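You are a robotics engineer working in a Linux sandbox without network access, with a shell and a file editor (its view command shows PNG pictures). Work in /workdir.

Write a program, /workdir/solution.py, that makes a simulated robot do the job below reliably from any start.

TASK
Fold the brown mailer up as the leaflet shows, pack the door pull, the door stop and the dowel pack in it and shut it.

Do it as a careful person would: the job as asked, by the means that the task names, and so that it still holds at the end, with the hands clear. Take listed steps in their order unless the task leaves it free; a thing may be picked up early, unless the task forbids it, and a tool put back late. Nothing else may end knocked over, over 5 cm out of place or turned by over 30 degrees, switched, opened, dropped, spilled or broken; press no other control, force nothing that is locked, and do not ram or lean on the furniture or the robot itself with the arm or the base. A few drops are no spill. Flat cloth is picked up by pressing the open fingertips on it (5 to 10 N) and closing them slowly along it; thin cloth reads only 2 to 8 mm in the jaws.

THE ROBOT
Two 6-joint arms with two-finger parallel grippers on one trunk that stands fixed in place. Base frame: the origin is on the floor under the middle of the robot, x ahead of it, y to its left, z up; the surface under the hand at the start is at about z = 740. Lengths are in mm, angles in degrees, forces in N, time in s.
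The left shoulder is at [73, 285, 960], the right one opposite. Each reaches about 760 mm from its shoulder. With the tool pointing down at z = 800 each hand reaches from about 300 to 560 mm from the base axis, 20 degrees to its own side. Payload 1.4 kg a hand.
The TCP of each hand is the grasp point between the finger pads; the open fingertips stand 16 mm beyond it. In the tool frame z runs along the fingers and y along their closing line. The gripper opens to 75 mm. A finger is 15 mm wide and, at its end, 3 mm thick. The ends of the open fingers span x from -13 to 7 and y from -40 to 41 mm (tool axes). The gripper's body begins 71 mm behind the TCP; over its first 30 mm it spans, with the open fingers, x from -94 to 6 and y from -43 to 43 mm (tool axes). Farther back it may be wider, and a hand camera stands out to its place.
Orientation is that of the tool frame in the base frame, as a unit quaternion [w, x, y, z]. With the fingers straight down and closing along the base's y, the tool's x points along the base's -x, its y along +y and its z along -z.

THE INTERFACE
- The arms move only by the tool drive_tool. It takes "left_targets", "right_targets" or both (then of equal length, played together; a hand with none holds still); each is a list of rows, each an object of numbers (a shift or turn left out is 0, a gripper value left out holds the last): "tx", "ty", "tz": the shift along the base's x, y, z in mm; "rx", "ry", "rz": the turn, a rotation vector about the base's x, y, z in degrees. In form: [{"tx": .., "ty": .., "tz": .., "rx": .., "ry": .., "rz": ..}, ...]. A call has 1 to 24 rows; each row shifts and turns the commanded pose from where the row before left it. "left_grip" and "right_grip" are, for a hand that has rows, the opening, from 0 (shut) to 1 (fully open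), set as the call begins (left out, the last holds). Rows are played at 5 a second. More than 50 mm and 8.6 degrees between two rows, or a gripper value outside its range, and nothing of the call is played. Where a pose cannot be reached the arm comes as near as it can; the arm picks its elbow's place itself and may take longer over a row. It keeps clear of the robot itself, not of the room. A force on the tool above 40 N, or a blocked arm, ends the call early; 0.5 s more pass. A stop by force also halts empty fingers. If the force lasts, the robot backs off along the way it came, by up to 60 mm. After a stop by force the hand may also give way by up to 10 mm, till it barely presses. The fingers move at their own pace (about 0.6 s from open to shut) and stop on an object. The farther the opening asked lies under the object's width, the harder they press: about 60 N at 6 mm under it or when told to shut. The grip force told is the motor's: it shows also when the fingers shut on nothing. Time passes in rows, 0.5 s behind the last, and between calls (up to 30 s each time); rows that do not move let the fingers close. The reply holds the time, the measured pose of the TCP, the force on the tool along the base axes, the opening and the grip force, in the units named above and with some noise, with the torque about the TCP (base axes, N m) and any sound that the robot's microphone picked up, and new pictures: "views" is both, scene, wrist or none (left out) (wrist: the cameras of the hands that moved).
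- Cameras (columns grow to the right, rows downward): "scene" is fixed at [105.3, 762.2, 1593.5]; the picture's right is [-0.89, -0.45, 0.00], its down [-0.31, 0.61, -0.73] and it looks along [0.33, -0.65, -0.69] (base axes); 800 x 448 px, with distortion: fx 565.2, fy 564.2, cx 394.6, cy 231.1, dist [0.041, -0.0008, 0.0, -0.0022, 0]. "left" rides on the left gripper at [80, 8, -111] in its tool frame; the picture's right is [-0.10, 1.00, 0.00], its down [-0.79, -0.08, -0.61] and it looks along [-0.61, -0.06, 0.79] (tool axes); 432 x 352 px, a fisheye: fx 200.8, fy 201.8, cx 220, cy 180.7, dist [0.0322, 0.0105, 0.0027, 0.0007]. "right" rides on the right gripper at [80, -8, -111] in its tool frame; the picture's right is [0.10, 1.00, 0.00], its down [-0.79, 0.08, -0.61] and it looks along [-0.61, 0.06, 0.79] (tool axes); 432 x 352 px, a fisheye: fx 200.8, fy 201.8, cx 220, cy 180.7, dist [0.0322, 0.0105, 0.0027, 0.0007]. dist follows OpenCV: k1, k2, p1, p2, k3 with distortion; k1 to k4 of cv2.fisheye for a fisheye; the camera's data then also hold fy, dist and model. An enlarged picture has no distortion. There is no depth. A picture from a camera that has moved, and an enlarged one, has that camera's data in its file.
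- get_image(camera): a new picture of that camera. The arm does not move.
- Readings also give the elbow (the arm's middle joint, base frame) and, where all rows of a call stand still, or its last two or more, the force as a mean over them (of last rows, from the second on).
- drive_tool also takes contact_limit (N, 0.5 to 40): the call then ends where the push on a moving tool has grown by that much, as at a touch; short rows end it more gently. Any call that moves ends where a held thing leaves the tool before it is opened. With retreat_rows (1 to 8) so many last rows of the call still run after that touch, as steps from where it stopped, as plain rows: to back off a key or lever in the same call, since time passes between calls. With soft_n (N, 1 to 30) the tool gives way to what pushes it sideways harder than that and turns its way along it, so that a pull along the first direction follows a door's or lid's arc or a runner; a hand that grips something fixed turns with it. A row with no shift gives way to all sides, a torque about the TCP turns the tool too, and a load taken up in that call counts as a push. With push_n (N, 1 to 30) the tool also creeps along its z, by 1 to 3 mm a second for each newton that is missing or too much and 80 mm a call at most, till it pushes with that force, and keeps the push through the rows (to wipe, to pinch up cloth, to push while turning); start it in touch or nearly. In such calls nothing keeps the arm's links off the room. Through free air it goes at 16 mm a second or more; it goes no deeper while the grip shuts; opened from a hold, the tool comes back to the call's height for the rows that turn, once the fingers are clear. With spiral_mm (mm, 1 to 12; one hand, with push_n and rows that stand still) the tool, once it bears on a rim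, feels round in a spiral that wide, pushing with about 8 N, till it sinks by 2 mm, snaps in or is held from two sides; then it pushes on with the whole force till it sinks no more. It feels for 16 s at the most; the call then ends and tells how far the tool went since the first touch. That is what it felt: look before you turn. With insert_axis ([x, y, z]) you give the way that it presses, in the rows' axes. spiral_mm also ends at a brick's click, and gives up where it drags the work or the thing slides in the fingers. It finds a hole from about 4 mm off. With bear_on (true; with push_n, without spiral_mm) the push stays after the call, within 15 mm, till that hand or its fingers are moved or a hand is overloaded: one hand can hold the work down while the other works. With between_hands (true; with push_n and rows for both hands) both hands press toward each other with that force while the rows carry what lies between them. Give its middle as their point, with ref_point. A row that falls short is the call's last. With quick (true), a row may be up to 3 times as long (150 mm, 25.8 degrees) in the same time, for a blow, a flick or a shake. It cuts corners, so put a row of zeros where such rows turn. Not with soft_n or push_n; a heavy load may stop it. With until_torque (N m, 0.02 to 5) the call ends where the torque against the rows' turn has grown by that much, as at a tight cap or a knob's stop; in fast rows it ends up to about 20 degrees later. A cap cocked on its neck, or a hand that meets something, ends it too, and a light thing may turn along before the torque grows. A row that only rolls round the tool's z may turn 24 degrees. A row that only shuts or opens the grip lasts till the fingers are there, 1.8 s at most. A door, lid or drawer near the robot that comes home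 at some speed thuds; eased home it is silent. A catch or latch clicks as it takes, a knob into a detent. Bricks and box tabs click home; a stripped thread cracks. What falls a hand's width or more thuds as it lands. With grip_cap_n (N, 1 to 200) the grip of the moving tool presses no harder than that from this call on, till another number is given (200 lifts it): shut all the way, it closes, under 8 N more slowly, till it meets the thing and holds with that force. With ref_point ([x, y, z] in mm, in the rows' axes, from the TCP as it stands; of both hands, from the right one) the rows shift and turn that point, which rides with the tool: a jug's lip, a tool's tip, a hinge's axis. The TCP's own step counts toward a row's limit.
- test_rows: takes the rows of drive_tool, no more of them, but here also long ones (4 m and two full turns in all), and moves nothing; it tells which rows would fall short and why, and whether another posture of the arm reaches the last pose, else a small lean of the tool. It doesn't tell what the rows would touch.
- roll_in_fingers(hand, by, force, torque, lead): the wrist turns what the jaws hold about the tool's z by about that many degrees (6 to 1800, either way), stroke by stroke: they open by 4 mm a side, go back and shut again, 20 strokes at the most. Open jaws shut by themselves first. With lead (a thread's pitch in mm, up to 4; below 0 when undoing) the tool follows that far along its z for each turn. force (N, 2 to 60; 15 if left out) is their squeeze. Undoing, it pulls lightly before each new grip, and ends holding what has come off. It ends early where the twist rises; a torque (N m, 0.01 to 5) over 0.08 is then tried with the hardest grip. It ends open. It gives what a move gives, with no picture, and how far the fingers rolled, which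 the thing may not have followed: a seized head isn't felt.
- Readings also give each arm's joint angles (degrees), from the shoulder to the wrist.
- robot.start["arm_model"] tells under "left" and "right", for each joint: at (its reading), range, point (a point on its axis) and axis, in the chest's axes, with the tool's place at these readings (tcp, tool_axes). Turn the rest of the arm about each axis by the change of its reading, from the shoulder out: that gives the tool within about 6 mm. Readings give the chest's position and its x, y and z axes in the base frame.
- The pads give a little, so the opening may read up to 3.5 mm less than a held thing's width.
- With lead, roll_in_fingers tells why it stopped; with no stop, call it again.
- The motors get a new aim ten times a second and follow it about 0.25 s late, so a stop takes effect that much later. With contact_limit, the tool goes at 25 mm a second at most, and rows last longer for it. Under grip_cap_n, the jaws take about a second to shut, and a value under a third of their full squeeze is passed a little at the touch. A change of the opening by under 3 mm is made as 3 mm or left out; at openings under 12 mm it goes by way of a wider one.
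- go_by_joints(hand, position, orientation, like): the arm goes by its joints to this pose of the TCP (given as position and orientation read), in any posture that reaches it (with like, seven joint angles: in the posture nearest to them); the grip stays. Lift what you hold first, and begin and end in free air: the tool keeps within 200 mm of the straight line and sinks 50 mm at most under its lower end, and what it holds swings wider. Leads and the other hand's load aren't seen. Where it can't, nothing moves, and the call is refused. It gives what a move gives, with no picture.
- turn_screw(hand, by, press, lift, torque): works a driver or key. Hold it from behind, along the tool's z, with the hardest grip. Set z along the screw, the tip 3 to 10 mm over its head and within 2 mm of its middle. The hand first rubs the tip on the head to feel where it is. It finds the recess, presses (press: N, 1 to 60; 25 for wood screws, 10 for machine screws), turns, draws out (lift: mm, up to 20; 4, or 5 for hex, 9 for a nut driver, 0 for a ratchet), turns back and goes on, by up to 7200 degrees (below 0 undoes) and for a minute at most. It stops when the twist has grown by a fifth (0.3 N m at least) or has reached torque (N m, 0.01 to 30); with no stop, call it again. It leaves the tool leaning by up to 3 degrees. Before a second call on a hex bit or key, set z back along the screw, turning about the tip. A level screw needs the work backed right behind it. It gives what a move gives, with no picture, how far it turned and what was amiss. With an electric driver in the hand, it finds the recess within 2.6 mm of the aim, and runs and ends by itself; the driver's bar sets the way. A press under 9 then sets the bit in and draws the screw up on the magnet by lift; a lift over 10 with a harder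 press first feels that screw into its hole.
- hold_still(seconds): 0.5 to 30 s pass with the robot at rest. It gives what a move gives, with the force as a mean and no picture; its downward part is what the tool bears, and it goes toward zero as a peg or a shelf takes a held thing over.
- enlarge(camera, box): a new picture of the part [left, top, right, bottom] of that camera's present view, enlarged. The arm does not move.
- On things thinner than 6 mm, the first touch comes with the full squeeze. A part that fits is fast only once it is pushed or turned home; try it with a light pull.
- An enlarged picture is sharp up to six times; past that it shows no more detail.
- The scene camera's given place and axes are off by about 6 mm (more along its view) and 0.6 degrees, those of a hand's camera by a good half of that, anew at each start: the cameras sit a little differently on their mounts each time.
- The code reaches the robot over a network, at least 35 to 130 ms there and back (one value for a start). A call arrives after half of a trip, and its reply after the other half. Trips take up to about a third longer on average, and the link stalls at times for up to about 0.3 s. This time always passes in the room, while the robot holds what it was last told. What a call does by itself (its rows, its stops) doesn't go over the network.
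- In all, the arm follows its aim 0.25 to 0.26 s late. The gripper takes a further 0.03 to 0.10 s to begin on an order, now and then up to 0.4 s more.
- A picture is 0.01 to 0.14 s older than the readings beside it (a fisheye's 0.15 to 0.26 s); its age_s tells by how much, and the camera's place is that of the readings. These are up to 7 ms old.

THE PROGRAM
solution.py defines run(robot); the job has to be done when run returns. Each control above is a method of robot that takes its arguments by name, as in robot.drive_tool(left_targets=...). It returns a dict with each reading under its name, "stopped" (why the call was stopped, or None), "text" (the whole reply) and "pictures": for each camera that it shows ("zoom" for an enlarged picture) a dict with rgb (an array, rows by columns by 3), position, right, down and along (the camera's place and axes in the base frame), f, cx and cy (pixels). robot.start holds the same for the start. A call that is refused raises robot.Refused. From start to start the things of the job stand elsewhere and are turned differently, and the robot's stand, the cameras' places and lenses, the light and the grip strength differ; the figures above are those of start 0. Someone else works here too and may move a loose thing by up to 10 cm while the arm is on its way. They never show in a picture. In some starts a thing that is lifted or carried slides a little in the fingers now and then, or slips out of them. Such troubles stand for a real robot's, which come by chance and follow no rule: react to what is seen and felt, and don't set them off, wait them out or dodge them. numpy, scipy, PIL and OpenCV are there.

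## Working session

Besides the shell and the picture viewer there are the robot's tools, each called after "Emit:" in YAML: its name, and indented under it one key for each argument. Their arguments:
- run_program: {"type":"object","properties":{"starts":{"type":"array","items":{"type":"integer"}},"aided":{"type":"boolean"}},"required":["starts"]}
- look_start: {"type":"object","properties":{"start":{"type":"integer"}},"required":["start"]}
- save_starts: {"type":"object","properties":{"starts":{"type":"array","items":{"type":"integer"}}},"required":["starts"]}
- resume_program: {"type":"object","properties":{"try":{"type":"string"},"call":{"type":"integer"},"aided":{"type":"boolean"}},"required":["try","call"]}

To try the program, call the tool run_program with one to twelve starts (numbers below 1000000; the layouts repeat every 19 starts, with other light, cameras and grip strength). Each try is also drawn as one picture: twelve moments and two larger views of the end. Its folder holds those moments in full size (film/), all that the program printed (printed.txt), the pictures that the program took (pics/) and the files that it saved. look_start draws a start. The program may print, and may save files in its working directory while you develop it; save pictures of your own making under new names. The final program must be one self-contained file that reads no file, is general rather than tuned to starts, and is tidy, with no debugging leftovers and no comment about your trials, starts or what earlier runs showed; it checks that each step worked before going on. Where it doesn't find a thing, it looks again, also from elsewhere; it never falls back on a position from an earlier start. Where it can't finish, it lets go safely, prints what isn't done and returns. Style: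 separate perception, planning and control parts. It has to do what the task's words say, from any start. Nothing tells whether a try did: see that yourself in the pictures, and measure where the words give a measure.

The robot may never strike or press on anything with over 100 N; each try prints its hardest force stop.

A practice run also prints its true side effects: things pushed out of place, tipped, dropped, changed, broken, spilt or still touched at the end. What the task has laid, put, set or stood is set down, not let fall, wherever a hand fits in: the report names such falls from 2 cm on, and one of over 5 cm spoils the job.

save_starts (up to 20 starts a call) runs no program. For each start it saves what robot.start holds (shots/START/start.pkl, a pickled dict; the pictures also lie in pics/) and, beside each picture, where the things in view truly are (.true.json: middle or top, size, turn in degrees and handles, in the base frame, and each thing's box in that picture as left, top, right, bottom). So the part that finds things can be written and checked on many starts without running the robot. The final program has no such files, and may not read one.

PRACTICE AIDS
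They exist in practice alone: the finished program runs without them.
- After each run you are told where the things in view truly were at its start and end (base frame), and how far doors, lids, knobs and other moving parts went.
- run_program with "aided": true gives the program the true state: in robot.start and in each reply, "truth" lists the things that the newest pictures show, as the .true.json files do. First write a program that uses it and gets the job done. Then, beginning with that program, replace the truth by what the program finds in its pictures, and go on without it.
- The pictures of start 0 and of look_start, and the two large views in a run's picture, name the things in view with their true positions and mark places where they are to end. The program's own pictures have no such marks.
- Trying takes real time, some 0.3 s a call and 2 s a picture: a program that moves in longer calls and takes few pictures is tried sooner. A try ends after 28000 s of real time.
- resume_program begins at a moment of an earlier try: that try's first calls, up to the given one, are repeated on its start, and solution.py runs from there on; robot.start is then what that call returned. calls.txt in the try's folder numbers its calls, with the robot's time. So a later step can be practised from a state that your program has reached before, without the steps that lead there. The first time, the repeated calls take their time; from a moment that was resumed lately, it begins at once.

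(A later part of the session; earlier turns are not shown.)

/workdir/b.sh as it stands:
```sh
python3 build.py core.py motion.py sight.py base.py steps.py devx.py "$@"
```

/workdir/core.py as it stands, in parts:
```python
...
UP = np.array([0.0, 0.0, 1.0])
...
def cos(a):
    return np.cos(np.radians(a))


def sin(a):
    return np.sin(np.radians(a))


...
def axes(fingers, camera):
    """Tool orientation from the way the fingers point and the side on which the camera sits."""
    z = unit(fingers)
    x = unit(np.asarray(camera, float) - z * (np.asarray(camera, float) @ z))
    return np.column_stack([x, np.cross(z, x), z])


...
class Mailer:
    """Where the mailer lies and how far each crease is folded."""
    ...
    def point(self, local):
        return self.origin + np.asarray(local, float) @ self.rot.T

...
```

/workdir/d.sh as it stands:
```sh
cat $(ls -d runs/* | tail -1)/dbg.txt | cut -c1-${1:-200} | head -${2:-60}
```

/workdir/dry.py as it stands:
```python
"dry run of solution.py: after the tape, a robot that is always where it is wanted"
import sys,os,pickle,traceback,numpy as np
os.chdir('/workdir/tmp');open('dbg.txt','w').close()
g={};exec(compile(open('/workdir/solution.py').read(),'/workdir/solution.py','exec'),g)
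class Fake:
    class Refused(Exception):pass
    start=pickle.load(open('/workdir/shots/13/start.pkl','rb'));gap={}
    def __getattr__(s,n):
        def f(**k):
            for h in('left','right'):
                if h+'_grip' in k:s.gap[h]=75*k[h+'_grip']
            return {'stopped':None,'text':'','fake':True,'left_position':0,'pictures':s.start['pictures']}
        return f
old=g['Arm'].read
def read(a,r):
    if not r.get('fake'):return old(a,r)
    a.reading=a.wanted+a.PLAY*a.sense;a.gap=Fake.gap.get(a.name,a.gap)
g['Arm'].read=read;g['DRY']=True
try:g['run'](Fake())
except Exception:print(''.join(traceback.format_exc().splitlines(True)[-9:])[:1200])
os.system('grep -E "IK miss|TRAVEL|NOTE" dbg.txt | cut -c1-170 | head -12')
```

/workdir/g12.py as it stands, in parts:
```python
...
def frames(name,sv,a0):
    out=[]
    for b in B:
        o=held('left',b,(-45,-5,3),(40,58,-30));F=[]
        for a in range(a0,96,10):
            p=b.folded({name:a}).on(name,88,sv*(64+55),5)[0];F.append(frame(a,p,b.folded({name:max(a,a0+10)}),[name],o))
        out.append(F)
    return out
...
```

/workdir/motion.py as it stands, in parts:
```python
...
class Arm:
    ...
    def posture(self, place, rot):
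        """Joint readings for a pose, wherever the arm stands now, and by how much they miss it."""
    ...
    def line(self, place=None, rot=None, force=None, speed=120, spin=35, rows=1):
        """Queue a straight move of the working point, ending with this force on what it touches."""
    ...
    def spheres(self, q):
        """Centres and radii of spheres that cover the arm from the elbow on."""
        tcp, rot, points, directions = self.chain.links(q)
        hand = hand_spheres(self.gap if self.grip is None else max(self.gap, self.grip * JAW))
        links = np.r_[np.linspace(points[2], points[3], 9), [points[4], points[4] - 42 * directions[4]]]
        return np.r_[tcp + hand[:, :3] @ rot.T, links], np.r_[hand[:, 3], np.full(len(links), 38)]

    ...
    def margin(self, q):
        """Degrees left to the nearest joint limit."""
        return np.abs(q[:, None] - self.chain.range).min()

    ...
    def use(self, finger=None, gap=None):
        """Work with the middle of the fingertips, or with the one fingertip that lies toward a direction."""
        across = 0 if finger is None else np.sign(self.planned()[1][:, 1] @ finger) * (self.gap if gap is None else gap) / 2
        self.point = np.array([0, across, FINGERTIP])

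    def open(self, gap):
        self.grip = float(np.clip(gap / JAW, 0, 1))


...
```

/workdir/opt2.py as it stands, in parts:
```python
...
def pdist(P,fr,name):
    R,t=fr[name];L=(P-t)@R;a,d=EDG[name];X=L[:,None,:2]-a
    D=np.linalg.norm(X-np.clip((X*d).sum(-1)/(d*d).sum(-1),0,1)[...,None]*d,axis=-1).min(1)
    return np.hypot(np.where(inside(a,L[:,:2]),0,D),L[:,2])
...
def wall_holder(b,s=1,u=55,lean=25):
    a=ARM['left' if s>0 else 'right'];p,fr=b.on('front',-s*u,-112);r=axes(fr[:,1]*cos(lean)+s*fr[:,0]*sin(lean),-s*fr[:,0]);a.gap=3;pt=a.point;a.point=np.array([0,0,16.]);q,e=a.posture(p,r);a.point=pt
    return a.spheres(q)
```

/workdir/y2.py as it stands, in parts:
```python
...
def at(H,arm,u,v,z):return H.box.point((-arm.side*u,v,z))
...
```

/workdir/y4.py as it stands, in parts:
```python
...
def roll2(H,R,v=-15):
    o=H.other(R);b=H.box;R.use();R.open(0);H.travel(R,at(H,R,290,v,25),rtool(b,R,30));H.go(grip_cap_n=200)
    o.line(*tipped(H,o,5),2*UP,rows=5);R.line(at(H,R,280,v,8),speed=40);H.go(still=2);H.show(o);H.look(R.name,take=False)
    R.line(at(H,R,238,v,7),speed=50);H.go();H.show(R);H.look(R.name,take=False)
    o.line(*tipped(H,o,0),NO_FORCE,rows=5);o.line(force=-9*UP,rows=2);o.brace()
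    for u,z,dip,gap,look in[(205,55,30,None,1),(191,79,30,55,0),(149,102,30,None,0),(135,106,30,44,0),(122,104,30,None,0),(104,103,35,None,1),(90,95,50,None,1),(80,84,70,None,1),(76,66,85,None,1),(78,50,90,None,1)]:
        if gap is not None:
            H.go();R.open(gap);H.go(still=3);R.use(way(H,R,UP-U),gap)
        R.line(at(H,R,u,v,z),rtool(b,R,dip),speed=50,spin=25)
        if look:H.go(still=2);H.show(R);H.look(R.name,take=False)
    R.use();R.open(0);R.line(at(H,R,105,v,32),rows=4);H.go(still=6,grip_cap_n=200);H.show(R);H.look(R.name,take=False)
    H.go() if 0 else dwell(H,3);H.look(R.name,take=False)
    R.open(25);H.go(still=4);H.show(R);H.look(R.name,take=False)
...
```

```bash
cd /workdir
python3 - <<'E'
s=open('y4.py').read()
s=s.replace("(90,95,50,None,1),(80,84,70,None,1),(76,66,85,None,1),(78,50,90,None,1)]","(90,95,50,None,0),(80,84,70,None,0),(74,66,85,None,0),(74,48,90,None,1),(82,34,90,None,1),(90,25,90,None,1)]")
s=s.replace("R.use();R.open(0);R.line(at(H,R,105,v,32),rows=4);","R.use();R.open(0);R.line(at(H,R,105,v,27),rows=4);")
open('y4.py','w').write(s)
E
sh b.sh y1.py y2.py y3.py y4.py 067_start13:163 && python3 dry.py
```

```text
(no output)
```

Emit:
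resume_program:
  try: "067_start13"
  call: 163
  aided: true

```text
start 13: the program ran to its end; ended at 434 s after 12 calls; force stops 0; side effects: fittings front is still touched; fittings right side is still touched; fittings right inner is still touched; picture: runs/068_start13/film.png
truly, at the start (base frame, mm): brown mailer middle [391.0, -43.0, 741.0], turned -131.0 degrees; door pull middle [493.0, 400.0, 748.0], turned -93.0 degrees; brown mailer inside top [394.0, -46.0, 743.0], turned -131.0 degrees; door stop middle [296.0, -409.0, 748.0], turned -58.0 degrees; dowel pack middle [652.0, -384.0, 748.0], turned -60.0 degrees; brown mailer front wall middle [315.0, 23.0, 741.0], turned to 0.0 degrees (shut 90.0, open 0.0); brown mailer right front ear middle [228.0, -78.0, 741.0], turned to -0.0 degrees (shut 90.0, open 0.0); brown mailer right wall top middle [268.0, -182.0, 741.0], turned to 0.0 degrees (shut 90.0, open 0.0); brown mailer right outer wall middle [295.0, -152.0, 741.0], turned to 0.0 degrees (shut 90.0, open 0.0); brown mailer right inner wall middle [242.0, -211.0, 741.0], turned to 0.0 degrees (shut 90.0, open 0.0); brown mailer left front ear middle [405.0, 123.0, 741.0], turned to -0.0 degrees (shut 90.0, open 0.0); brown mailer right back ear middle [377.0, -209.0, 741.0], turned to 0.0 degrees (shut 90.0, open 0.0); brown mailer left outer wall middle [486.0, 66.0, 741.0], turned to 0.0 degrees (shut 90.0, open 0.0); brown mailer back wall middle [466.0, -109.0, 741.0], turned to -0.0 degrees (shut 90.0, open 0.0); brown mailer right lid wing middle [458.0, -268.0, 741.0], turned to 0.0 degrees (shut 90.0, open 0.0); brown mailer left wall top middle [513.0, 96.0, 741.0], turned to 0.0 degrees (shut 90.0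, open 0.0)
truly, at the end (base frame, mm): brown mailer middle [441.0, 23.0, 742.0], turned -88.0 degrees; door pull middle [493.0, 400.0, 748.0], turned -93.0 degrees; brown mailer inside top [445.0, 23.0, 743.0], turned -88.0 degrees; door stop middle [296.0, -409.0, 748.0], turned -58.0 degrees; dowel pack middle [652.0, -384.0, 748.0], turned -60.0 degrees; brown mailer right inner wall middle [443.0, -67.0, 781.0], turned to 72.7 degrees (shut 90.0, open 0.0); brown mailer right outer wall middle [444.0, -86.0, 778.0], turned to 89.0 degrees (shut 90.0, open 0.0); brown mailer right front ear middle [405.0, -83.0, 779.0], turned to 89.4 degrees (shut 90.0, open 0.0); brown mailer right wall top middle [444.0, -83.0, 815.0], turned to 87.9 degrees (shut 90.0, open 0.0); brown mailer right back ear middle [480.0, -81.0, 778.0], turned to 89.5 degrees (shut 90.0, open 0.0); brown mailer front wall middle [374.0, 21.0, 778.0], turned to 85.1 degrees (shut 90.0, open 0.0); brown mailer left front ear middle [369.0, 155.0, 777.0], turned to -0.7 degrees (shut 90.0, open 0.0); brown mailer left outer wall middle [437.0, 168.0, 742.0], turned to 0.5 degrees (shut 90.0, open 0.0); brown mailer right lid wing middle [512.0, -99.0, 877.0], turned to 0.1 degrees (shut 90.0, open 0.0); brown mailer back wall middle [506.0, 25.0, 778.0], turned to 87.9 degrees (shut 90.0, open 0.0); brown mailer left wall top middle [435.0, 208.0, 742.0], turned to 1.2 degrees (shut 90.0, open 0.0)
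truly, parts that move: brown mailer front wall turns from 90 (shut) to 0 (open) degrees: 0 at the start, 0 to 85.7 on the way, 85.1 at the end; brown mailer right front ear turns from 90 (shut) to 0 (open) degrees: -0 at the start, -0.9 to 149.2 on the way, 89.4 at the end; brown mailer right wall top turns from 90 (shut) to 0 (open) degrees: 0 at the start, 0 to 95.7 on the way, 87.9 at the end; brown mailer right outer wall turns from 90 (shut) to 0 (open) degrees: 0 at the start, 0 to 90.3 on the way, 89 at the end; brown mailer right inner wall turns from 90 (shut) to 0 (open) degrees: 0 at the start, 0 to 77.1 on the way, 72.7 at the end; brown mailer left front ear turns from 90 (shut) to 0 (open) degrees: -0 at the start, -0.9 to -0 on the way, -0.7 at the end; brown mailer right back ear turns from 90 (shut) to 0 (open) degrees: 0 at the start, -17.6 to 150.2 on the way, 89.5 at the end; brown mailer left outer wall turns from 90 (shut) to 0 (open) degrees: 0 at the start, 0 to 2.1 on the way, 0.5 at the end
```

```bash
cd /workdir && sh d.sh 170 130 | sed 's/Lbe.*Rbe/Rbe/' | tail -48
```

```text
--- live after call 163
[163]  TRUTH 441 22 z742 yaw -88.5 tilt 0 back=88 front=85 Rbe=90 Rfe=90 Rinner=4 Router=90 Rtop=5
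[164]  r tip [68.  -5.3 59.6] err [-6.   9.7 11.6] [ 2.4  1.4 -0. ] F [ 2.7 -2.5  4.2] gap 43.6
[165]  TRUTH 441 22 z742 yaw -88.5 tilt 0 back=88 front=85 Ltop=1 Rbe=90 Rfe=90 Rinner=22 Router=90 Rtop=94
[166]  r tip [69.5 -6.5 43.4] err [-12.5   8.5   9.4] [2.  2.5 0.3] F [-2.5 -1.1  3.6] gap 43.7
[167]  TRUTH 441 22 z742 yaw -88.5 tilt 0 back=88 front=85 Ltop=1 Rbe=90 Rfe=90 Rinner=42 Router=90 Rtop=95
[168]  r tip [76.7 -7.3 34. ] err [-13.3   7.7   9. ] [1.8 2.7 0.4] F [-1.1  0.8  3.6] gap 43.7
[169]  TRUTH 440 22 z742 yaw -88.5 tilt 0 back=88 front=85 Ltop=1 Rbe=90 Rfe=90 Rinner=56 Router=90 Rtop=96
[170]  r tip [97.5 -7.8 30.5] err [-7.5  7.2  3.5] [0.9 3.4 0.2] F [ 5.1 -1.8  0.8] gap 20.1
[171]  TRUTH 440 21 z742 yaw -88.5 tilt 0 back=88 front=85 Ltop=1 Rbe=90 Rfe=90 Rinner=73 Router=89 Rtop=91
[173]  TRUTH 440 21 z742 yaw -88.5 tilt 0 back=88 front=85 Ltop=1 Rbe=90 Rfe=90 Rinner=77 Router=89 Rtop=89
[174]  r tip [96.1 -9.  30.4] err [-8.9  6.   3.4] [1.1 1.7 0.2] F [ 0.8 -3.1  2. ] gap 25.4
[175]  TRUTH 440 21 z742 yaw -88.5 tilt 0 back=88 front=85 Ltop=1 Rbe=90 Rfe=89 Rinner=73 Router=89 Rtop=88
```

```bash
cd /workdir && cat > g22.py <<'E'
from opt2 import *
R=ARM['right']
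b=Mailer(440,20,-88,{'front':86,'back':88,'right front ear':90,'right back ear':90,'left front ear':86,'left back ear':86,'right outer':90,'right top':90,'right inner':75})
for u,lean in((55,25),(70,35)):
  o=wall_holder(b,1,u,lean)
  for v,skew in((-15,20),(-15,10),(-25,15)):
    out=[]
    for dip in(90,110,120):
        r=b.rot@axes((-U*cos(dip)-UP*sin(dip))*cos(skew)+V*sin(skew),-V);R.gap=45;R.point=np.array([0,np.sign(r[:,1]@b.rot@-U)*22,16.]);q,e=R.posture(b.point((84,v,22)),r);P,s=R.spheres(q);F=b.frames()
        out.append(f"dip{dip} arm {((np.linalg.norm(P[:,None]-o[0],axis=-1)-o[1]).min(1)-s).min():.0f} "+' '.join(f'{n} {(pdist(P,F,n)-s-1.5).min():.0f}' for n in('front','lid','right wing'))+f' m{margin(R,q):.0f}')
    print(u,lean,v,skew,' | '.join(out))
E
python3 g22.py
```

```text
55 25 -15 20 dip90 arm 74 front 25 lid 13 right wing 20 m56 | dip110 arm 18 front 22 lid 5 right wing 21 m45 | dip120 arm -11 front 18 lid 5 right wing 26 m33
55 25 -15 10 dip90 arm 79 front 36 lid -16 right wing 2 m50 | dip110 arm 30 front 35 lid -32 right wing 2 m30 | dip120 arm 7 front 33 lid -29 right wing 8 m16
55 25 -25 15 dip90 arm 74 front 21 lid 3 right wing 17 m59 | dip110 arm 20 front 20 lid -4 right wing 21 m39 | dip120 arm -9 front 17 lid -2 right wing 26 m26
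70 35 -15 20 dip90 arm 103 front 25 lid 13 right wing 20 m56 | dip110 arm 38 front 22 lid 5 right wing 21 m45 | dip120 arm 8 front 18 lid 5 right wing 26 m33
70 35 -15 10 dip90 arm 108 front 36 lid -16 right wing 2 m50 | dip110 arm 57 front 35 lid -32 right wing 2 m30 | dip120 arm 29 front 33 lid -29 right wing 8 m16
70 35 -25 15 dip90 arm 104 front 21 lid 3 right wing 17 m59 | dip110 arm 41 front 20 lid -4 right wing 21 m39 | dip120 arm 12 front 17 lid -2 right wing 26 m26
```

```bash
cd /workdir && ls && wc -l core.py motion.py sight.py base.py steps.py devx.py y1.py y2.py y3.py y4.py tape.py && cat b.sh d.sh v.sh
```

```text
a1.py
a2.py
a3.py
a4.py
a5.py
a6.py
b.sh
base.py
build.py
check.py
core.py
ctl.py
d.sh
dev.py
devx.py
dry.py
e1.py
e10.py
e11.py
e2.py
e3.py
e4.py
e5.py
e6.py
e7.py
e8.py
e9.py
g1.py
g10.py
g11.py
g12.py
g13.py
g14.py
g15.py
g16.py
g17.py
g18.py
g19.py
g2.py
g20.py
g21.py
g22.py
g3.py
g4.py
g5.py
g6.py
g7.py
g8.py
g9.py
geo.py
kin.py
model.py
mont.py
motion.py
motion_new.py
opt.py
opt2.py
pics
pv.py
runs
s17.py
shots
sight.py
solution.py
start0
steps.py
t1.py
t2.py
tape.py
tmp
tp.py
tv.py
v.sh
v1.py
vis.py
x1.py
x10.py
x11.py
x12.py
x2.py
x3.py
x4.py
x5.py
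x6.py
x7.py
x8.py
x9.py
y1.py
y2.py
y3.py
y4.py
  224 core.py
  260 motion.py
  217 sight.py
  101 base.py
   78 steps.py
   29 devx.py
   28 y1.py
   51 y2.py
   35 y3.py
   31 y4.py
   23 tape.py
 1077 total
python3 build.py core.py motion.py sight.py base.py steps.py devx.py "$@"
cat $(ls -d runs/* | tail -1)/dbg.txt | cut -c1-${1:-200} | head -${2:-60}
# montage of the last N pictures of the newest run: sh v.sh N cols scale
d=$(ls -d runs/* | tail -1); python3 mont.py ${2:-2} ${3:-1.5} tmp/m.png $(ls $d/pics/*.png | tail -${1:-2})
```

```bash
cd /workdir && cat core.py motion.py
```

```text
import copy

import cv2
import numpy as np
from scipy.ndimage import gaussian_filter, map_coordinates
from scipy.optimize import least_squares
from scipy.spatial import cKDTree
from scipy.spatial.transform import Rotation, Slerp

TABLE = 740.0
UP = np.array([0.0, 0.0, 1.0])


def unit(v):
    v = np.asarray(v, float)
    return v / np.linalg.norm(v)


def cos(a):
    return np.cos(np.radians(a))


def sin(a):
    return np.sin(np.radians(a))


def heading(v):
    return np.degrees(np.arctan2(v[1], v[0]))


def wrap(a, period=360):
    return (a + period / 2) % period - period / 2


def turn(axis, angle):
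    """Rotation matrix for an angle about a unit axis."""
    x, y, z = axis
    c, s = cos(angle), sin(angle)
    k = 1 - c
    return np.array([[c + x * x * k, x * y * k - z * s, x * z * k + y * s],
                     [y * x * k + z * s, c + y * y * k, y * z * k - x * s],
                     [z * x * k - y * s, z * y * k + x * s, c + z * z * k]])


def from_rotvec(v):
    return Rotation.from_rotvec(np.radians(v)).as_matrix()


def to_rotvec(rot):
    return np.degrees(Rotation.from_matrix(rot).as_rotvec())


def from_quat(q):
    return Rotation.from_quat([q[1], q[2], q[3], q[0]]).as_matrix()


def axes(fingers, camera):
    """Tool orientation from the way the fingers point and the side on which the camera sits."""
    z = unit(fingers)
    x = unit(np.asarray(camera, float) - z * (np.asarray(camera, float) @ z))
    return np.column_stack([x, np.cross(z, x), z])


def slope(azimuth, dip):
    """Direction toward an azimuth and down by an angle."""
    return np.array([cos(azimuth) * cos(dip), sin(azimuth) * cos(dip), -sin(dip)])


def leaning(azimuth, tilt=0, roll=0):
    """Tool orientation with the fingers tilted from straight down toward an azimuth."""
    return turn(UP, azimuth) @ turn((0, 1, 0), -tilt) @ np.diag([-1.0, 1, -1]) @ turn(UP, roll)


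class Chain:
    """Kinematics of one arm."""
    JOINTS = [0, 1, 3, 4, 5, 6]
    STRETCHED = np.array([[180], [180], [158], [180], [180], [180]])

    def __init__(self, model, chest=(0, 0, 960.0)):
        self.at = np.array(model['at'])[self.JOINTS]
        self.range = np.minimum(np.array(model['range'])[self.JOINTS], self.STRETCHED)
        self.points = np.array(model['point'])[self.JOINTS] + chest
        self.axes = np.array([unit(model['axis'][j]) for j in self.JOINTS])
        self.tcp = np.array(model['tcp']) + chest
        self.rot = Rotation.from_matrix(np.array(model['tool_axes']).T).as_matrix()

    def corrected(self, errors):
        """This chain with offsets in its six joints and a tilt of its mount."""
        chain, tilt, foot = copy.copy(self), from_rotvec(errors[6:9]), self.points[0]
        chain.at = self.at - errors[:6]
        chain.points, chain.tcp = foot + (self.points - foot) @ tilt.T, foot + tilt @ (self.tcp - foot)
        chain.axes, chain.rot = self.axes @ tilt.T, tilt @ self.rot
        return chain

    def links(self, q):
        """TCP, tool axes, and a point and the direction of each joint axis."""
        rot, shift, points, directions = np.eye(3), np.zeros(3), [], []
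        for point, axis, angle in zip(self.points, self.axes, q - self.at):
            points.append(rot @ point + shift)
            directions.append(rot @ axis)
            step = turn(axis, angle)
            shift = shift + rot @ (point - step @ point)
            rot = rot @ step
        return rot @ self.tcp + shift, rot @ self.rot, np.array(points), np.array(directions)

    def pose(self, q):
        return self.links(q)[:2]

    def solve(self, tcp, rot, q, steps=60):
        """Joint angles for a pose, sought from q, and by how much they miss it."""
        low, high = self.range.T
        best, damping = None, 100.0
        for _ in range(steps):
            p, r, points, directions = self.links(q)
            error = np.r_[tcp - p, 200 * np.radians(to_rotvec(rot @ r.T))]
            miss = np.linalg.norm(error)
            if best is None or miss < best[1]:
                best = q, miss, error, np.c_[np.cross(directions, p - points), 200 * directions].T
                damping = max(100.0, damping / 3)
            else:
                damping *= 6
            q, miss, error, jac = best
            if miss < 0.05 or damping > 1e7:
                break
            push = jac.T @ error
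            jac = jac * ~(((q <= low) & (push < 0)) | ((q >= high) & (push > 0)))
            step = np.degrees(jac.T @ np.linalg.solve(jac @ jac.T + damping * np.eye(6), error))
            q = np.clip(q + step * 25 / max(25, np.abs(step).max()), low, high)
        return best[:2]


def mailer_panels():
    """Outline, hinge and parent of each panel, in the plane of the flat blank: u across, v toward the lid."""
    panels = {}

    def add(name, parent, pivot, axis, outline):
        panels[name] = dict(parent=parent, pivot=np.array([*pivot, 0.0]), axis=np.array([*axis, 0.0]),
                            outline=np.array(outline, float))

    def both(half):
        return half + [(-u, v) for u, v in half[::-1]]

    add('base', None, (0, 0), (1, 0), both([(108.3, -64), (108.3, 64)]))
    add('front', 'base', (0, -64), (-1, 0),
        both([(0.1, -126), (6, -127.5), (10, -132), (11, -136.5), (105.3, -136.5), (105.3, -64)]))
    add('back', 'base', (0, 64), (1, 0), both([(105.3, 64), (105.3, 137)]))
    add('lid', 'back', (0, 137), (1, 0), both([(97.3, 137), (97.3, 261.4)]))
    add('tuck', 'lid', (0, 261.4), (1, 0),
        both([(93, 261.4), (93, 306), (91.3, 314.4), (86.6, 321.6), (79.4, 326.3), (71, 328)]))
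    flaps = [
        ('front ear', 'front', 105, [(105, -135), (140, -132.5), (165, -119.3), (165, -71), (161, -67.3), (105, -67.3)]),
        ('back ear', 'back', 105, [(105, 67.3), (161, 67.3), (165, 71), (165, 119.3), (140, 132.5), (105, 135)]),
        ('outer', 'base', 108.3, [(108.3, -65.2), (181.3, -65.2), (181.3, 65.2), (108.3, 65.2)]),
        ('top', 'outer', 181.3, [(181.3, -61.3), (188.1, -61.2), (188.1, 61.2), (181.3, 61.3)]),
        ('inner', 'top', 188.1, [(188.1, -61.2), (259.7, -58.2), (259.7, 58.2), (188.1, 61.2)]),
        ('wing', 'lid', 97.1, [(97.1, 139), (107, 140), (118, 144), (129, 151), (141, 162), (152, 175.5),
                               (162, 191), (162, 231), (97.1, 254)])]
    for side, s in (('right', 1), ('left', -1)):
        for name, parent, u, outline in flaps:
            parent = parent if parent in panels else f'{side} {parent}'
            add(f'{side} {name}', parent, (s * u, 0), (0, -s), [(s * a, b) for a, b in outline][::s])
    return panels


PANELS = mailer_panels()
CARD = 3.0


def inside(outline, points):
    """Which points lie in a polygon."""
    x, y = points[..., 0, None], points[..., 1, None]
    a, b = outline, np.roll(outline, -1, 0)
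    slope = (b[:, 0] - a[:, 0]) / (b[:, 1] - a[:, 1] + 1e-12)
    return (((a[:, 1] > y) != (b[:, 1] > y)) & (x < a[:, 0] + slope * (y - a[:, 1]))).sum(-1) % 2 == 1


def fill(outline, step):
    """Points that cover a polygon and its rim."""
    low, high = outline.min(0), outline.max(0)
    grid = np.stack(np.meshgrid(*[np.arange(a + step / 2, b, step) for a, b in zip(low, high)]), -1).reshape(-1, 2)
    rim = [np.linspace(a, b, 1 + int(np.linalg.norm(b - a) / step), endpoint=False)
           for a, b in zip(outline, np.roll(outline, -1, 0))]
    points = np.vstack([grid[inside(outline, grid)], *rim])
    return np.c_[points, np.zeros(len(points))]


SURFACES = {name: fill(panel['outline'], 9) for name, panel in PANELS.items()}


class Mailer:
    """Where the mailer lies and how far each crease is folded."""

    def __init__(self, x, y, yaw, folds=None):
        self.x, self.y, self.yaw = x, y, yaw
        self.folds = dict(folds or {})
        self.rot = turn(UP, yaw)
        self.origin = np.array([x, y, TABLE])

    def point(self, local):
        return self.origin + np.asarray(local, float) @ self.rot.T

    def local(self, point):
        return (np.asarray(point, float) - self.origin) @ self.rot

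    def folded(self, folds):
        return Mailer(self.x, self.y, self.yaw, {**self.folds, **folds})

    def frames(self):
        """Rotation and shift that take each panel's mid-plane from the flat blank into the room."""
        frames = {'base': (self.rot, self.origin + UP * CARD / 2)}
        for name, panel in PANELS.items():
            if panel['parent']:
                rot, shift = frames[panel['parent']]
                fold = turn(panel['axis'], self.folds.get(name, 0))
                frames[name] = rot @ fold, shift + rot @ (panel['pivot'] - fold @ panel['pivot'])
        return frames

    def on(self, name, u, v, off=0.0):
        """Place of a point of the flat blank that rides with a panel, off its outer face, and the panel's axes."""
        rot, shift = self.frames()[name]
        return rot @ [u, v, -off] + shift, rot

    def cloud(self):
        return np.vstack([SURFACES[name] @ rot.T + shift for name, (rot, shift) in self.frames().items()])
from core import *

FINGERTIP = 16.0
JAW = 75.0
NO_FORCE = np.zeros(3)
SHELF = 162, 852
ESCAPES = (0, 0), (60, 0), (130, 0), (210, 0), (290, 0), (20, 70), (90, 90)


class Setback(Exception):
    """A step did not go as planned."""


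def hand_spheres(gap):
    """Centres, in the tool frame, and radii of spheres that cover the gripper and its camera."""
    spheres = [(x, s * (gap / 2 + r / 2), FINGERTIP - h, r) for s in (1, -1)
               for h, back, r in ((4, -4, 4), (12, -10, 4), (22, -17, 5), (36, -30, 8), (52, -48, 11), (64, -70, 12))
               for x in np.linspace(back, 6.5 - r, 1 + int((6.5 - back) / (1.6 * r)))]
    wide = max(41, gap / 2 + 22) - 12
    spheres += [(x, y, -70, 14) for x in np.linspace(-82, -6, 5) for y in np.linspace(-wide, wide, 5)]
    spheres += [(-44, 0, z, 38) for z in (-100, -130, -160)] + [(x, 0, -128, 12) for x in (10, 30, 50)]
    return np.array(spheres + [(88, 0, -120, 26)])


class Arm:
    """Turns wanted fingertip poses and forces into joint aims that allow for soft joints, friction and play."""
    STIFFNESS = np.array([80, 80, 80, 10, 10, 10.0])
    FRICTION = np.array([0.35, 1.25, 0.88, 0.7, 0.82, 0.52])
    PLAY = np.array([0.19, 0.06, 0.05, 0.08, 0.1, 0.0])

    def __init__(self, name, start):
        self.name = name
        self.side = 1 if name == 'left' else -1
        self.stated = self.chain = Chain(start['arm_model'][name])
        self.bias = np.array([0, 0, -0.25, 0, 0, 0])
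        self.point = np.array([0, 0, FINGERTIP])
        self.grip = None
        self.read(start)
        self.restart()

    def read(self, reply):
        rough = np.array(reply[self.name + '_joint angles'])[Chain.JOINTS]
        self.reading = self.stated.solve(np.array(reply[self.name + '_position']),
                                         from_quat(reply[self.name + '_orientation']), rough, steps=4)[0]
        self.gap = reply[self.name + '_finger_gap']
        self.load = np.array(reply[self.name + '_wrist_force'])

    def restart(self):
        """Plan on from where the arm stands."""
        self.aim = self.wanted = self.farthest = self.reading
        self.sense = np.zeros(6)
        self.force = NO_FORCE
        self.queue = []

    @property
    def q(self):
        """The joint angles, which trail their motors by the play."""
        return self.reading - self.PLAY * self.sense

    def pose(self, q=None):
        """Place of the working point, and the tool axes."""
        tcp, rot = self.chain.pose(self.q if q is None else q)
        return tcp + rot @ self.point, rot

    def planned(self):
        return self.pose(self.wanted)

    def solve(self, place, rot, q):
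        return self.chain.solve(place - rot @ self.point, rot, q)

    def posture(self, place, rot):
        """Joint readings for a pose, wherever the arm stands now, and by how much they miss it."""
        azimuth = heading(place - self.chain.points[0])
        best = None
        for roll in (0, -80, 80):
            found = self.solve(place, rot, np.array([azimuth, 50, 60, 40, 90, roll]))
            best = found if best is None or found[1] < best[1] else best
            if best[1] < 0.1:
                break
        return best

    def step(self, q, force):
        moved = q - self.farthest
        self.sense = np.where((moved * self.sense <= 0) & (np.abs(moved) > 0.15), np.sign(moved), self.sense)
        self.farthest = np.where(moved * self.sense > 0, q, self.farthest)
        self.wanted, self.force = q, force
        self.send(self.FRICTION * self.sense)

    def send(self, lead, counter=NO_FORCE, at=NO_FORCE):
        tcp, rot, points, directions = self.chain.links(self.wanted)
        torque = (np.cross(directions, tcp + rot @ self.point - points) @ self.force
                  + np.cross(directions, at - points) @ counter) / 1000
        aim = self.wanted + self.bias + lead + self.PLAY * self.sense + np.degrees(torque / self.STIFFNESS)
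        self.queue.append(np.clip(aim, self.chain.range[:, 0] + 0.3, self.chain.range[:, 1] - 0.3))

    def brace(self, counter=NO_FORCE, at=NO_FORCE):
        """Queue a row in which the arm stands firm in its friction and answers a force at some point."""
        self.send(0, counter, at)

    def line(self, place=None, rot=None, force=None, speed=120, spin=35, rows=1):
        """Queue a straight move of the working point, ending with this force on what it touches."""
        p0, r0 = self.planned()
        f0 = self.force
        shift = np.zeros(3) if place is None else place - p0
        swing = np.zeros(3) if rot is None else to_rotvec(rot @ r0.T)
        force = f0 if force is None else np.asarray(force, float)
        rows = int(max(rows, np.ceil(5 * max(np.linalg.norm(shift) / speed, np.linalg.norm(swing) / spin) - 0.02)))
        for f in np.arange(1, rows + 1) / rows:
            q, miss = self.solve(p0 + f * shift, from_rotvec(f * swing) @ r0, self.wanted)
            if miss > 2: say('   IK miss', self.name, round(miss, 1), p0 + f * shift, q)
            if miss > 15:
                raise Setback(f'the {self.name} arm cannot reach there')
            self.step(q, f0 + f * (force - f0))

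    def spheres(self, q):
        """Centres and radii of spheres that cover the arm from the elbow on."""
        tcp, rot, points, directions = self.chain.links(q)
        hand = hand_spheres(self.gap if self.grip is None else max(self.gap, self.grip * JAW))
        links = np.r_[np.linspace(points[2], points[3], 9), [points[4], points[4] - 42 * directions[4]]]
        return np.r_[tcp + hand[:, :3] @ rot.T, links], np.r_[hand[:, 3], np.full(len(links), 38)]

    def room(self, q, things, beside=None, beyond=0):
        """Least distance of the arm, from so far behind the fingertips on, to things, table, shelf and the other arm."""
        points, sizes = self.spheres(q)
        counted = np.linalg.norm(points - self.pose(q)[0], axis=1) >= beyond
        points, sizes = points[counted], sizes[counted]
        gaps = [things.query(points)[0], points[:, 2] - TABLE,
                np.hypot(np.maximum(points[:, 0] - SHELF[0], 0), np.maximum(points[:, 2] - SHELF[1], 0))]
        if beside is not None:
            gaps.append((np.linalg.norm(points[:, None] - beside[0], axis=-1) - beside[1]).min(1) - 20)
        return (np.min(gaps, 0) - sizes).min()

    def margin(self, q):
        """Degrees left to the nearest joint limit."""
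        return np.abs(q[:, None] - self.chain.range).min()

    def route(self, stations):
        """Postures, a row apart, of an eased move by the joints through some postures."""
        stations = np.array([self.wanted, *stations])
        poses = [self.pose(q) for q in stations]
        rows = [0.01 + max(np.abs(qb - qa).max() / 6, np.linalg.norm(b[0] - a[0]) / 32,
                           np.linalg.norm(to_rotvec(b[1] @ a[1].T)) / 6)
                for qa, qb, a, b in zip(stations, stations[1:], poses, poses[1:])]
        marks, count = np.r_[0, np.cumsum(rows)], 3 + int(sum(rows))
        at = marks[-1] * (1 - cos(180 * np.arange(1, count + 1) / count)) / 2
        return np.stack([np.interp(at, marks, joint) for joint in stations.T], 1)

    def correct(self):
        """Queue a nudge that takes out what is left of the error at the end of a free move."""
        error = self.wanted - self.q
        sense = np.where(np.abs(error) > 0.1, np.sign(error), self.sense)
        nudge = np.where(np.abs(error) > 0.1, error + 0.8 * (self.FRICTION + self.PLAY) * (sense - self.sense), 0)
        self.queue.append(self.aim + nudge)
        self.sense, self.farthest = sense, self.wanted

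    def use(self, finger=None, gap=None):
        """Work with the middle of the fingertips, or with the one fingertip that lies toward a direction."""
        across = 0 if finger is None else np.sign(self.planned()[1][:, 1] @ finger) * (self.gap if gap is None else gap) / 2
        self.point = np.array([0, across, FINGERTIP])

    def open(self, gap):
        self.grip = float(np.clip(gap / JAW, 0, 1))


def rest_pose(arm):
    """Where an arm waits: high, on its own side and out of the other's way."""
    return np.array([250, 470 * arm.side, 960.0]), leaning(35 * arm.side)


class Rig:
    """Plays the queued moves of both arms."""

    def __init__(self, robot):
        self.robot = robot
        self.left, self.right = Arm('left', robot.start), Arm('right', robot.start)
        self.arms = self.left, self.right

    def other(self, arm):
        return self.left if arm is self.right else self.right

    def note(self, reply):
        for arm in self.arms:
            arm.read(reply)
        return reply

    def go(self, still=0, **options):
        arms = [arm for arm in self.arms if arm.queue or arm.grip is not None]
        if not arms:
            return None
        count = max(1, max(len(arm.queue) for arm in arms)) + still
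        rows = {arm: [] for arm in arms}
        for i in range(count):
            steps = {}
            for arm in arms:
                p0, r0 = arm.stated.pose(arm.aim)
                arm.aim = arm.queue[i] if i < len(arm.queue) else arm.aim
                p1, r1 = arm.stated.pose(arm.aim)
                steps[arm] = np.r_[p1 - p0, to_rotvec(r1 @ r0.T)]
            parts = 1 + int(max(max(np.linalg.norm(s[:3]) / 49, np.linalg.norm(s[3:]) / 8.5) for s in steps.values()))
            for arm in arms:
                rows[arm] += [dict(zip(('tx', 'ty', 'tz', 'rx', 'ry', 'rz'), (steps[arm] / parts).tolist()))] * parts
        options.update({arm.name + '_grip': arm.grip for arm in arms if arm.grip is not None})
        for arm in arms:
            arm.queue, arm.grip = [], None
        for i in range(0, len(rows[arms[0]]), 24):
            reply = self.note(self.robot.drive_tool(**{a.name + '_targets': rows[a][i:i + 24] for a in arms}, **options))
            if reply['stopped'] or 'short' in reply['text']:
                say('   STOP', reply['stopped'], [l for l in reply['text'].split(chr(10)) if 'short' in l or 'stop' in l])
                raise Setback('a move was cut short')
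        return reply

    def obstacles(self):
        return np.zeros((1, 3))

    def travel(self, arm, place, rot):
        """Queue a move through free air, by the first of some ways that keeps clear of everything."""
        goal, miss = arm.posture(place, rot)
        if miss > 15:
            say('   IK miss travel', arm.name, round(miss, 1), place, goal)
            raise Setback(f'the {arm.name} arm cannot reach there')
        things, other = cKDTree(self.obstacles()), self.other(arm)
        beside, start = other.spheres(other.wanted), arm.planned()[0]

        def room(q):
            return arm.room(q, things, beside)

        def raised(q, height, back):
            p, r = arm.pose(q)
            return arm.solve(p + height * UP - back * r[:, 2], r, q)[0]

        ends = room(arm.wanted), room(goal)
        home = arm.posture(*rest_pose(arm))[0]
        outs, ins = ([raised(q, *escape) for escape in ESCAPES] for q in (arm.wanted, goal))
        ways = [[]] + [[a, *via, b] for via in ([], [home], [raised(home, 130, 0)]) for a in outs for b in ins]
        least, best = 14, None
        for way in sorted(ways, key=lambda way: np.abs(np.diff([arm.wanted, *way, goal], axis=0)).max(1).sum()):
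            route, lack = arm.route([*way, goal]), 0
            for q in route[np.argsort(np.arange(len(route)) % 4, kind='stable')]:
                here = arm.pose(q)[0]
                need = min(30, ends[0] + 0.2 * np.linalg.norm(here - start), ends[1] + 0.2 * np.linalg.norm(here - place))
                lack = max(lack, (need - room(q)) * 20 / max(need, 12))
                if lack >= least:
                    break
            else:
                least, best = lack, route
            if least < 3:
                break
        if least >= 3 or min(ends) < 3: say('   TRAVEL', arm.name, 'lack', float(least), 'ends', *ends)
        if best is None:
            raise Setback(f'the {arm.name} arm finds no free way')
        for q in best:
            arm.step(q, NO_FORCE)

    def settle(self, arm, tolerance=1.5):
        """Play what is queued and bring the arm onto its planned place."""
        self.go(still=2)
        for _ in range(3):
            if np.linalg.norm(arm.pose()[0] - arm.planned()[0]) > tolerance:
                arm.correct()
                self.go(still=2)
```

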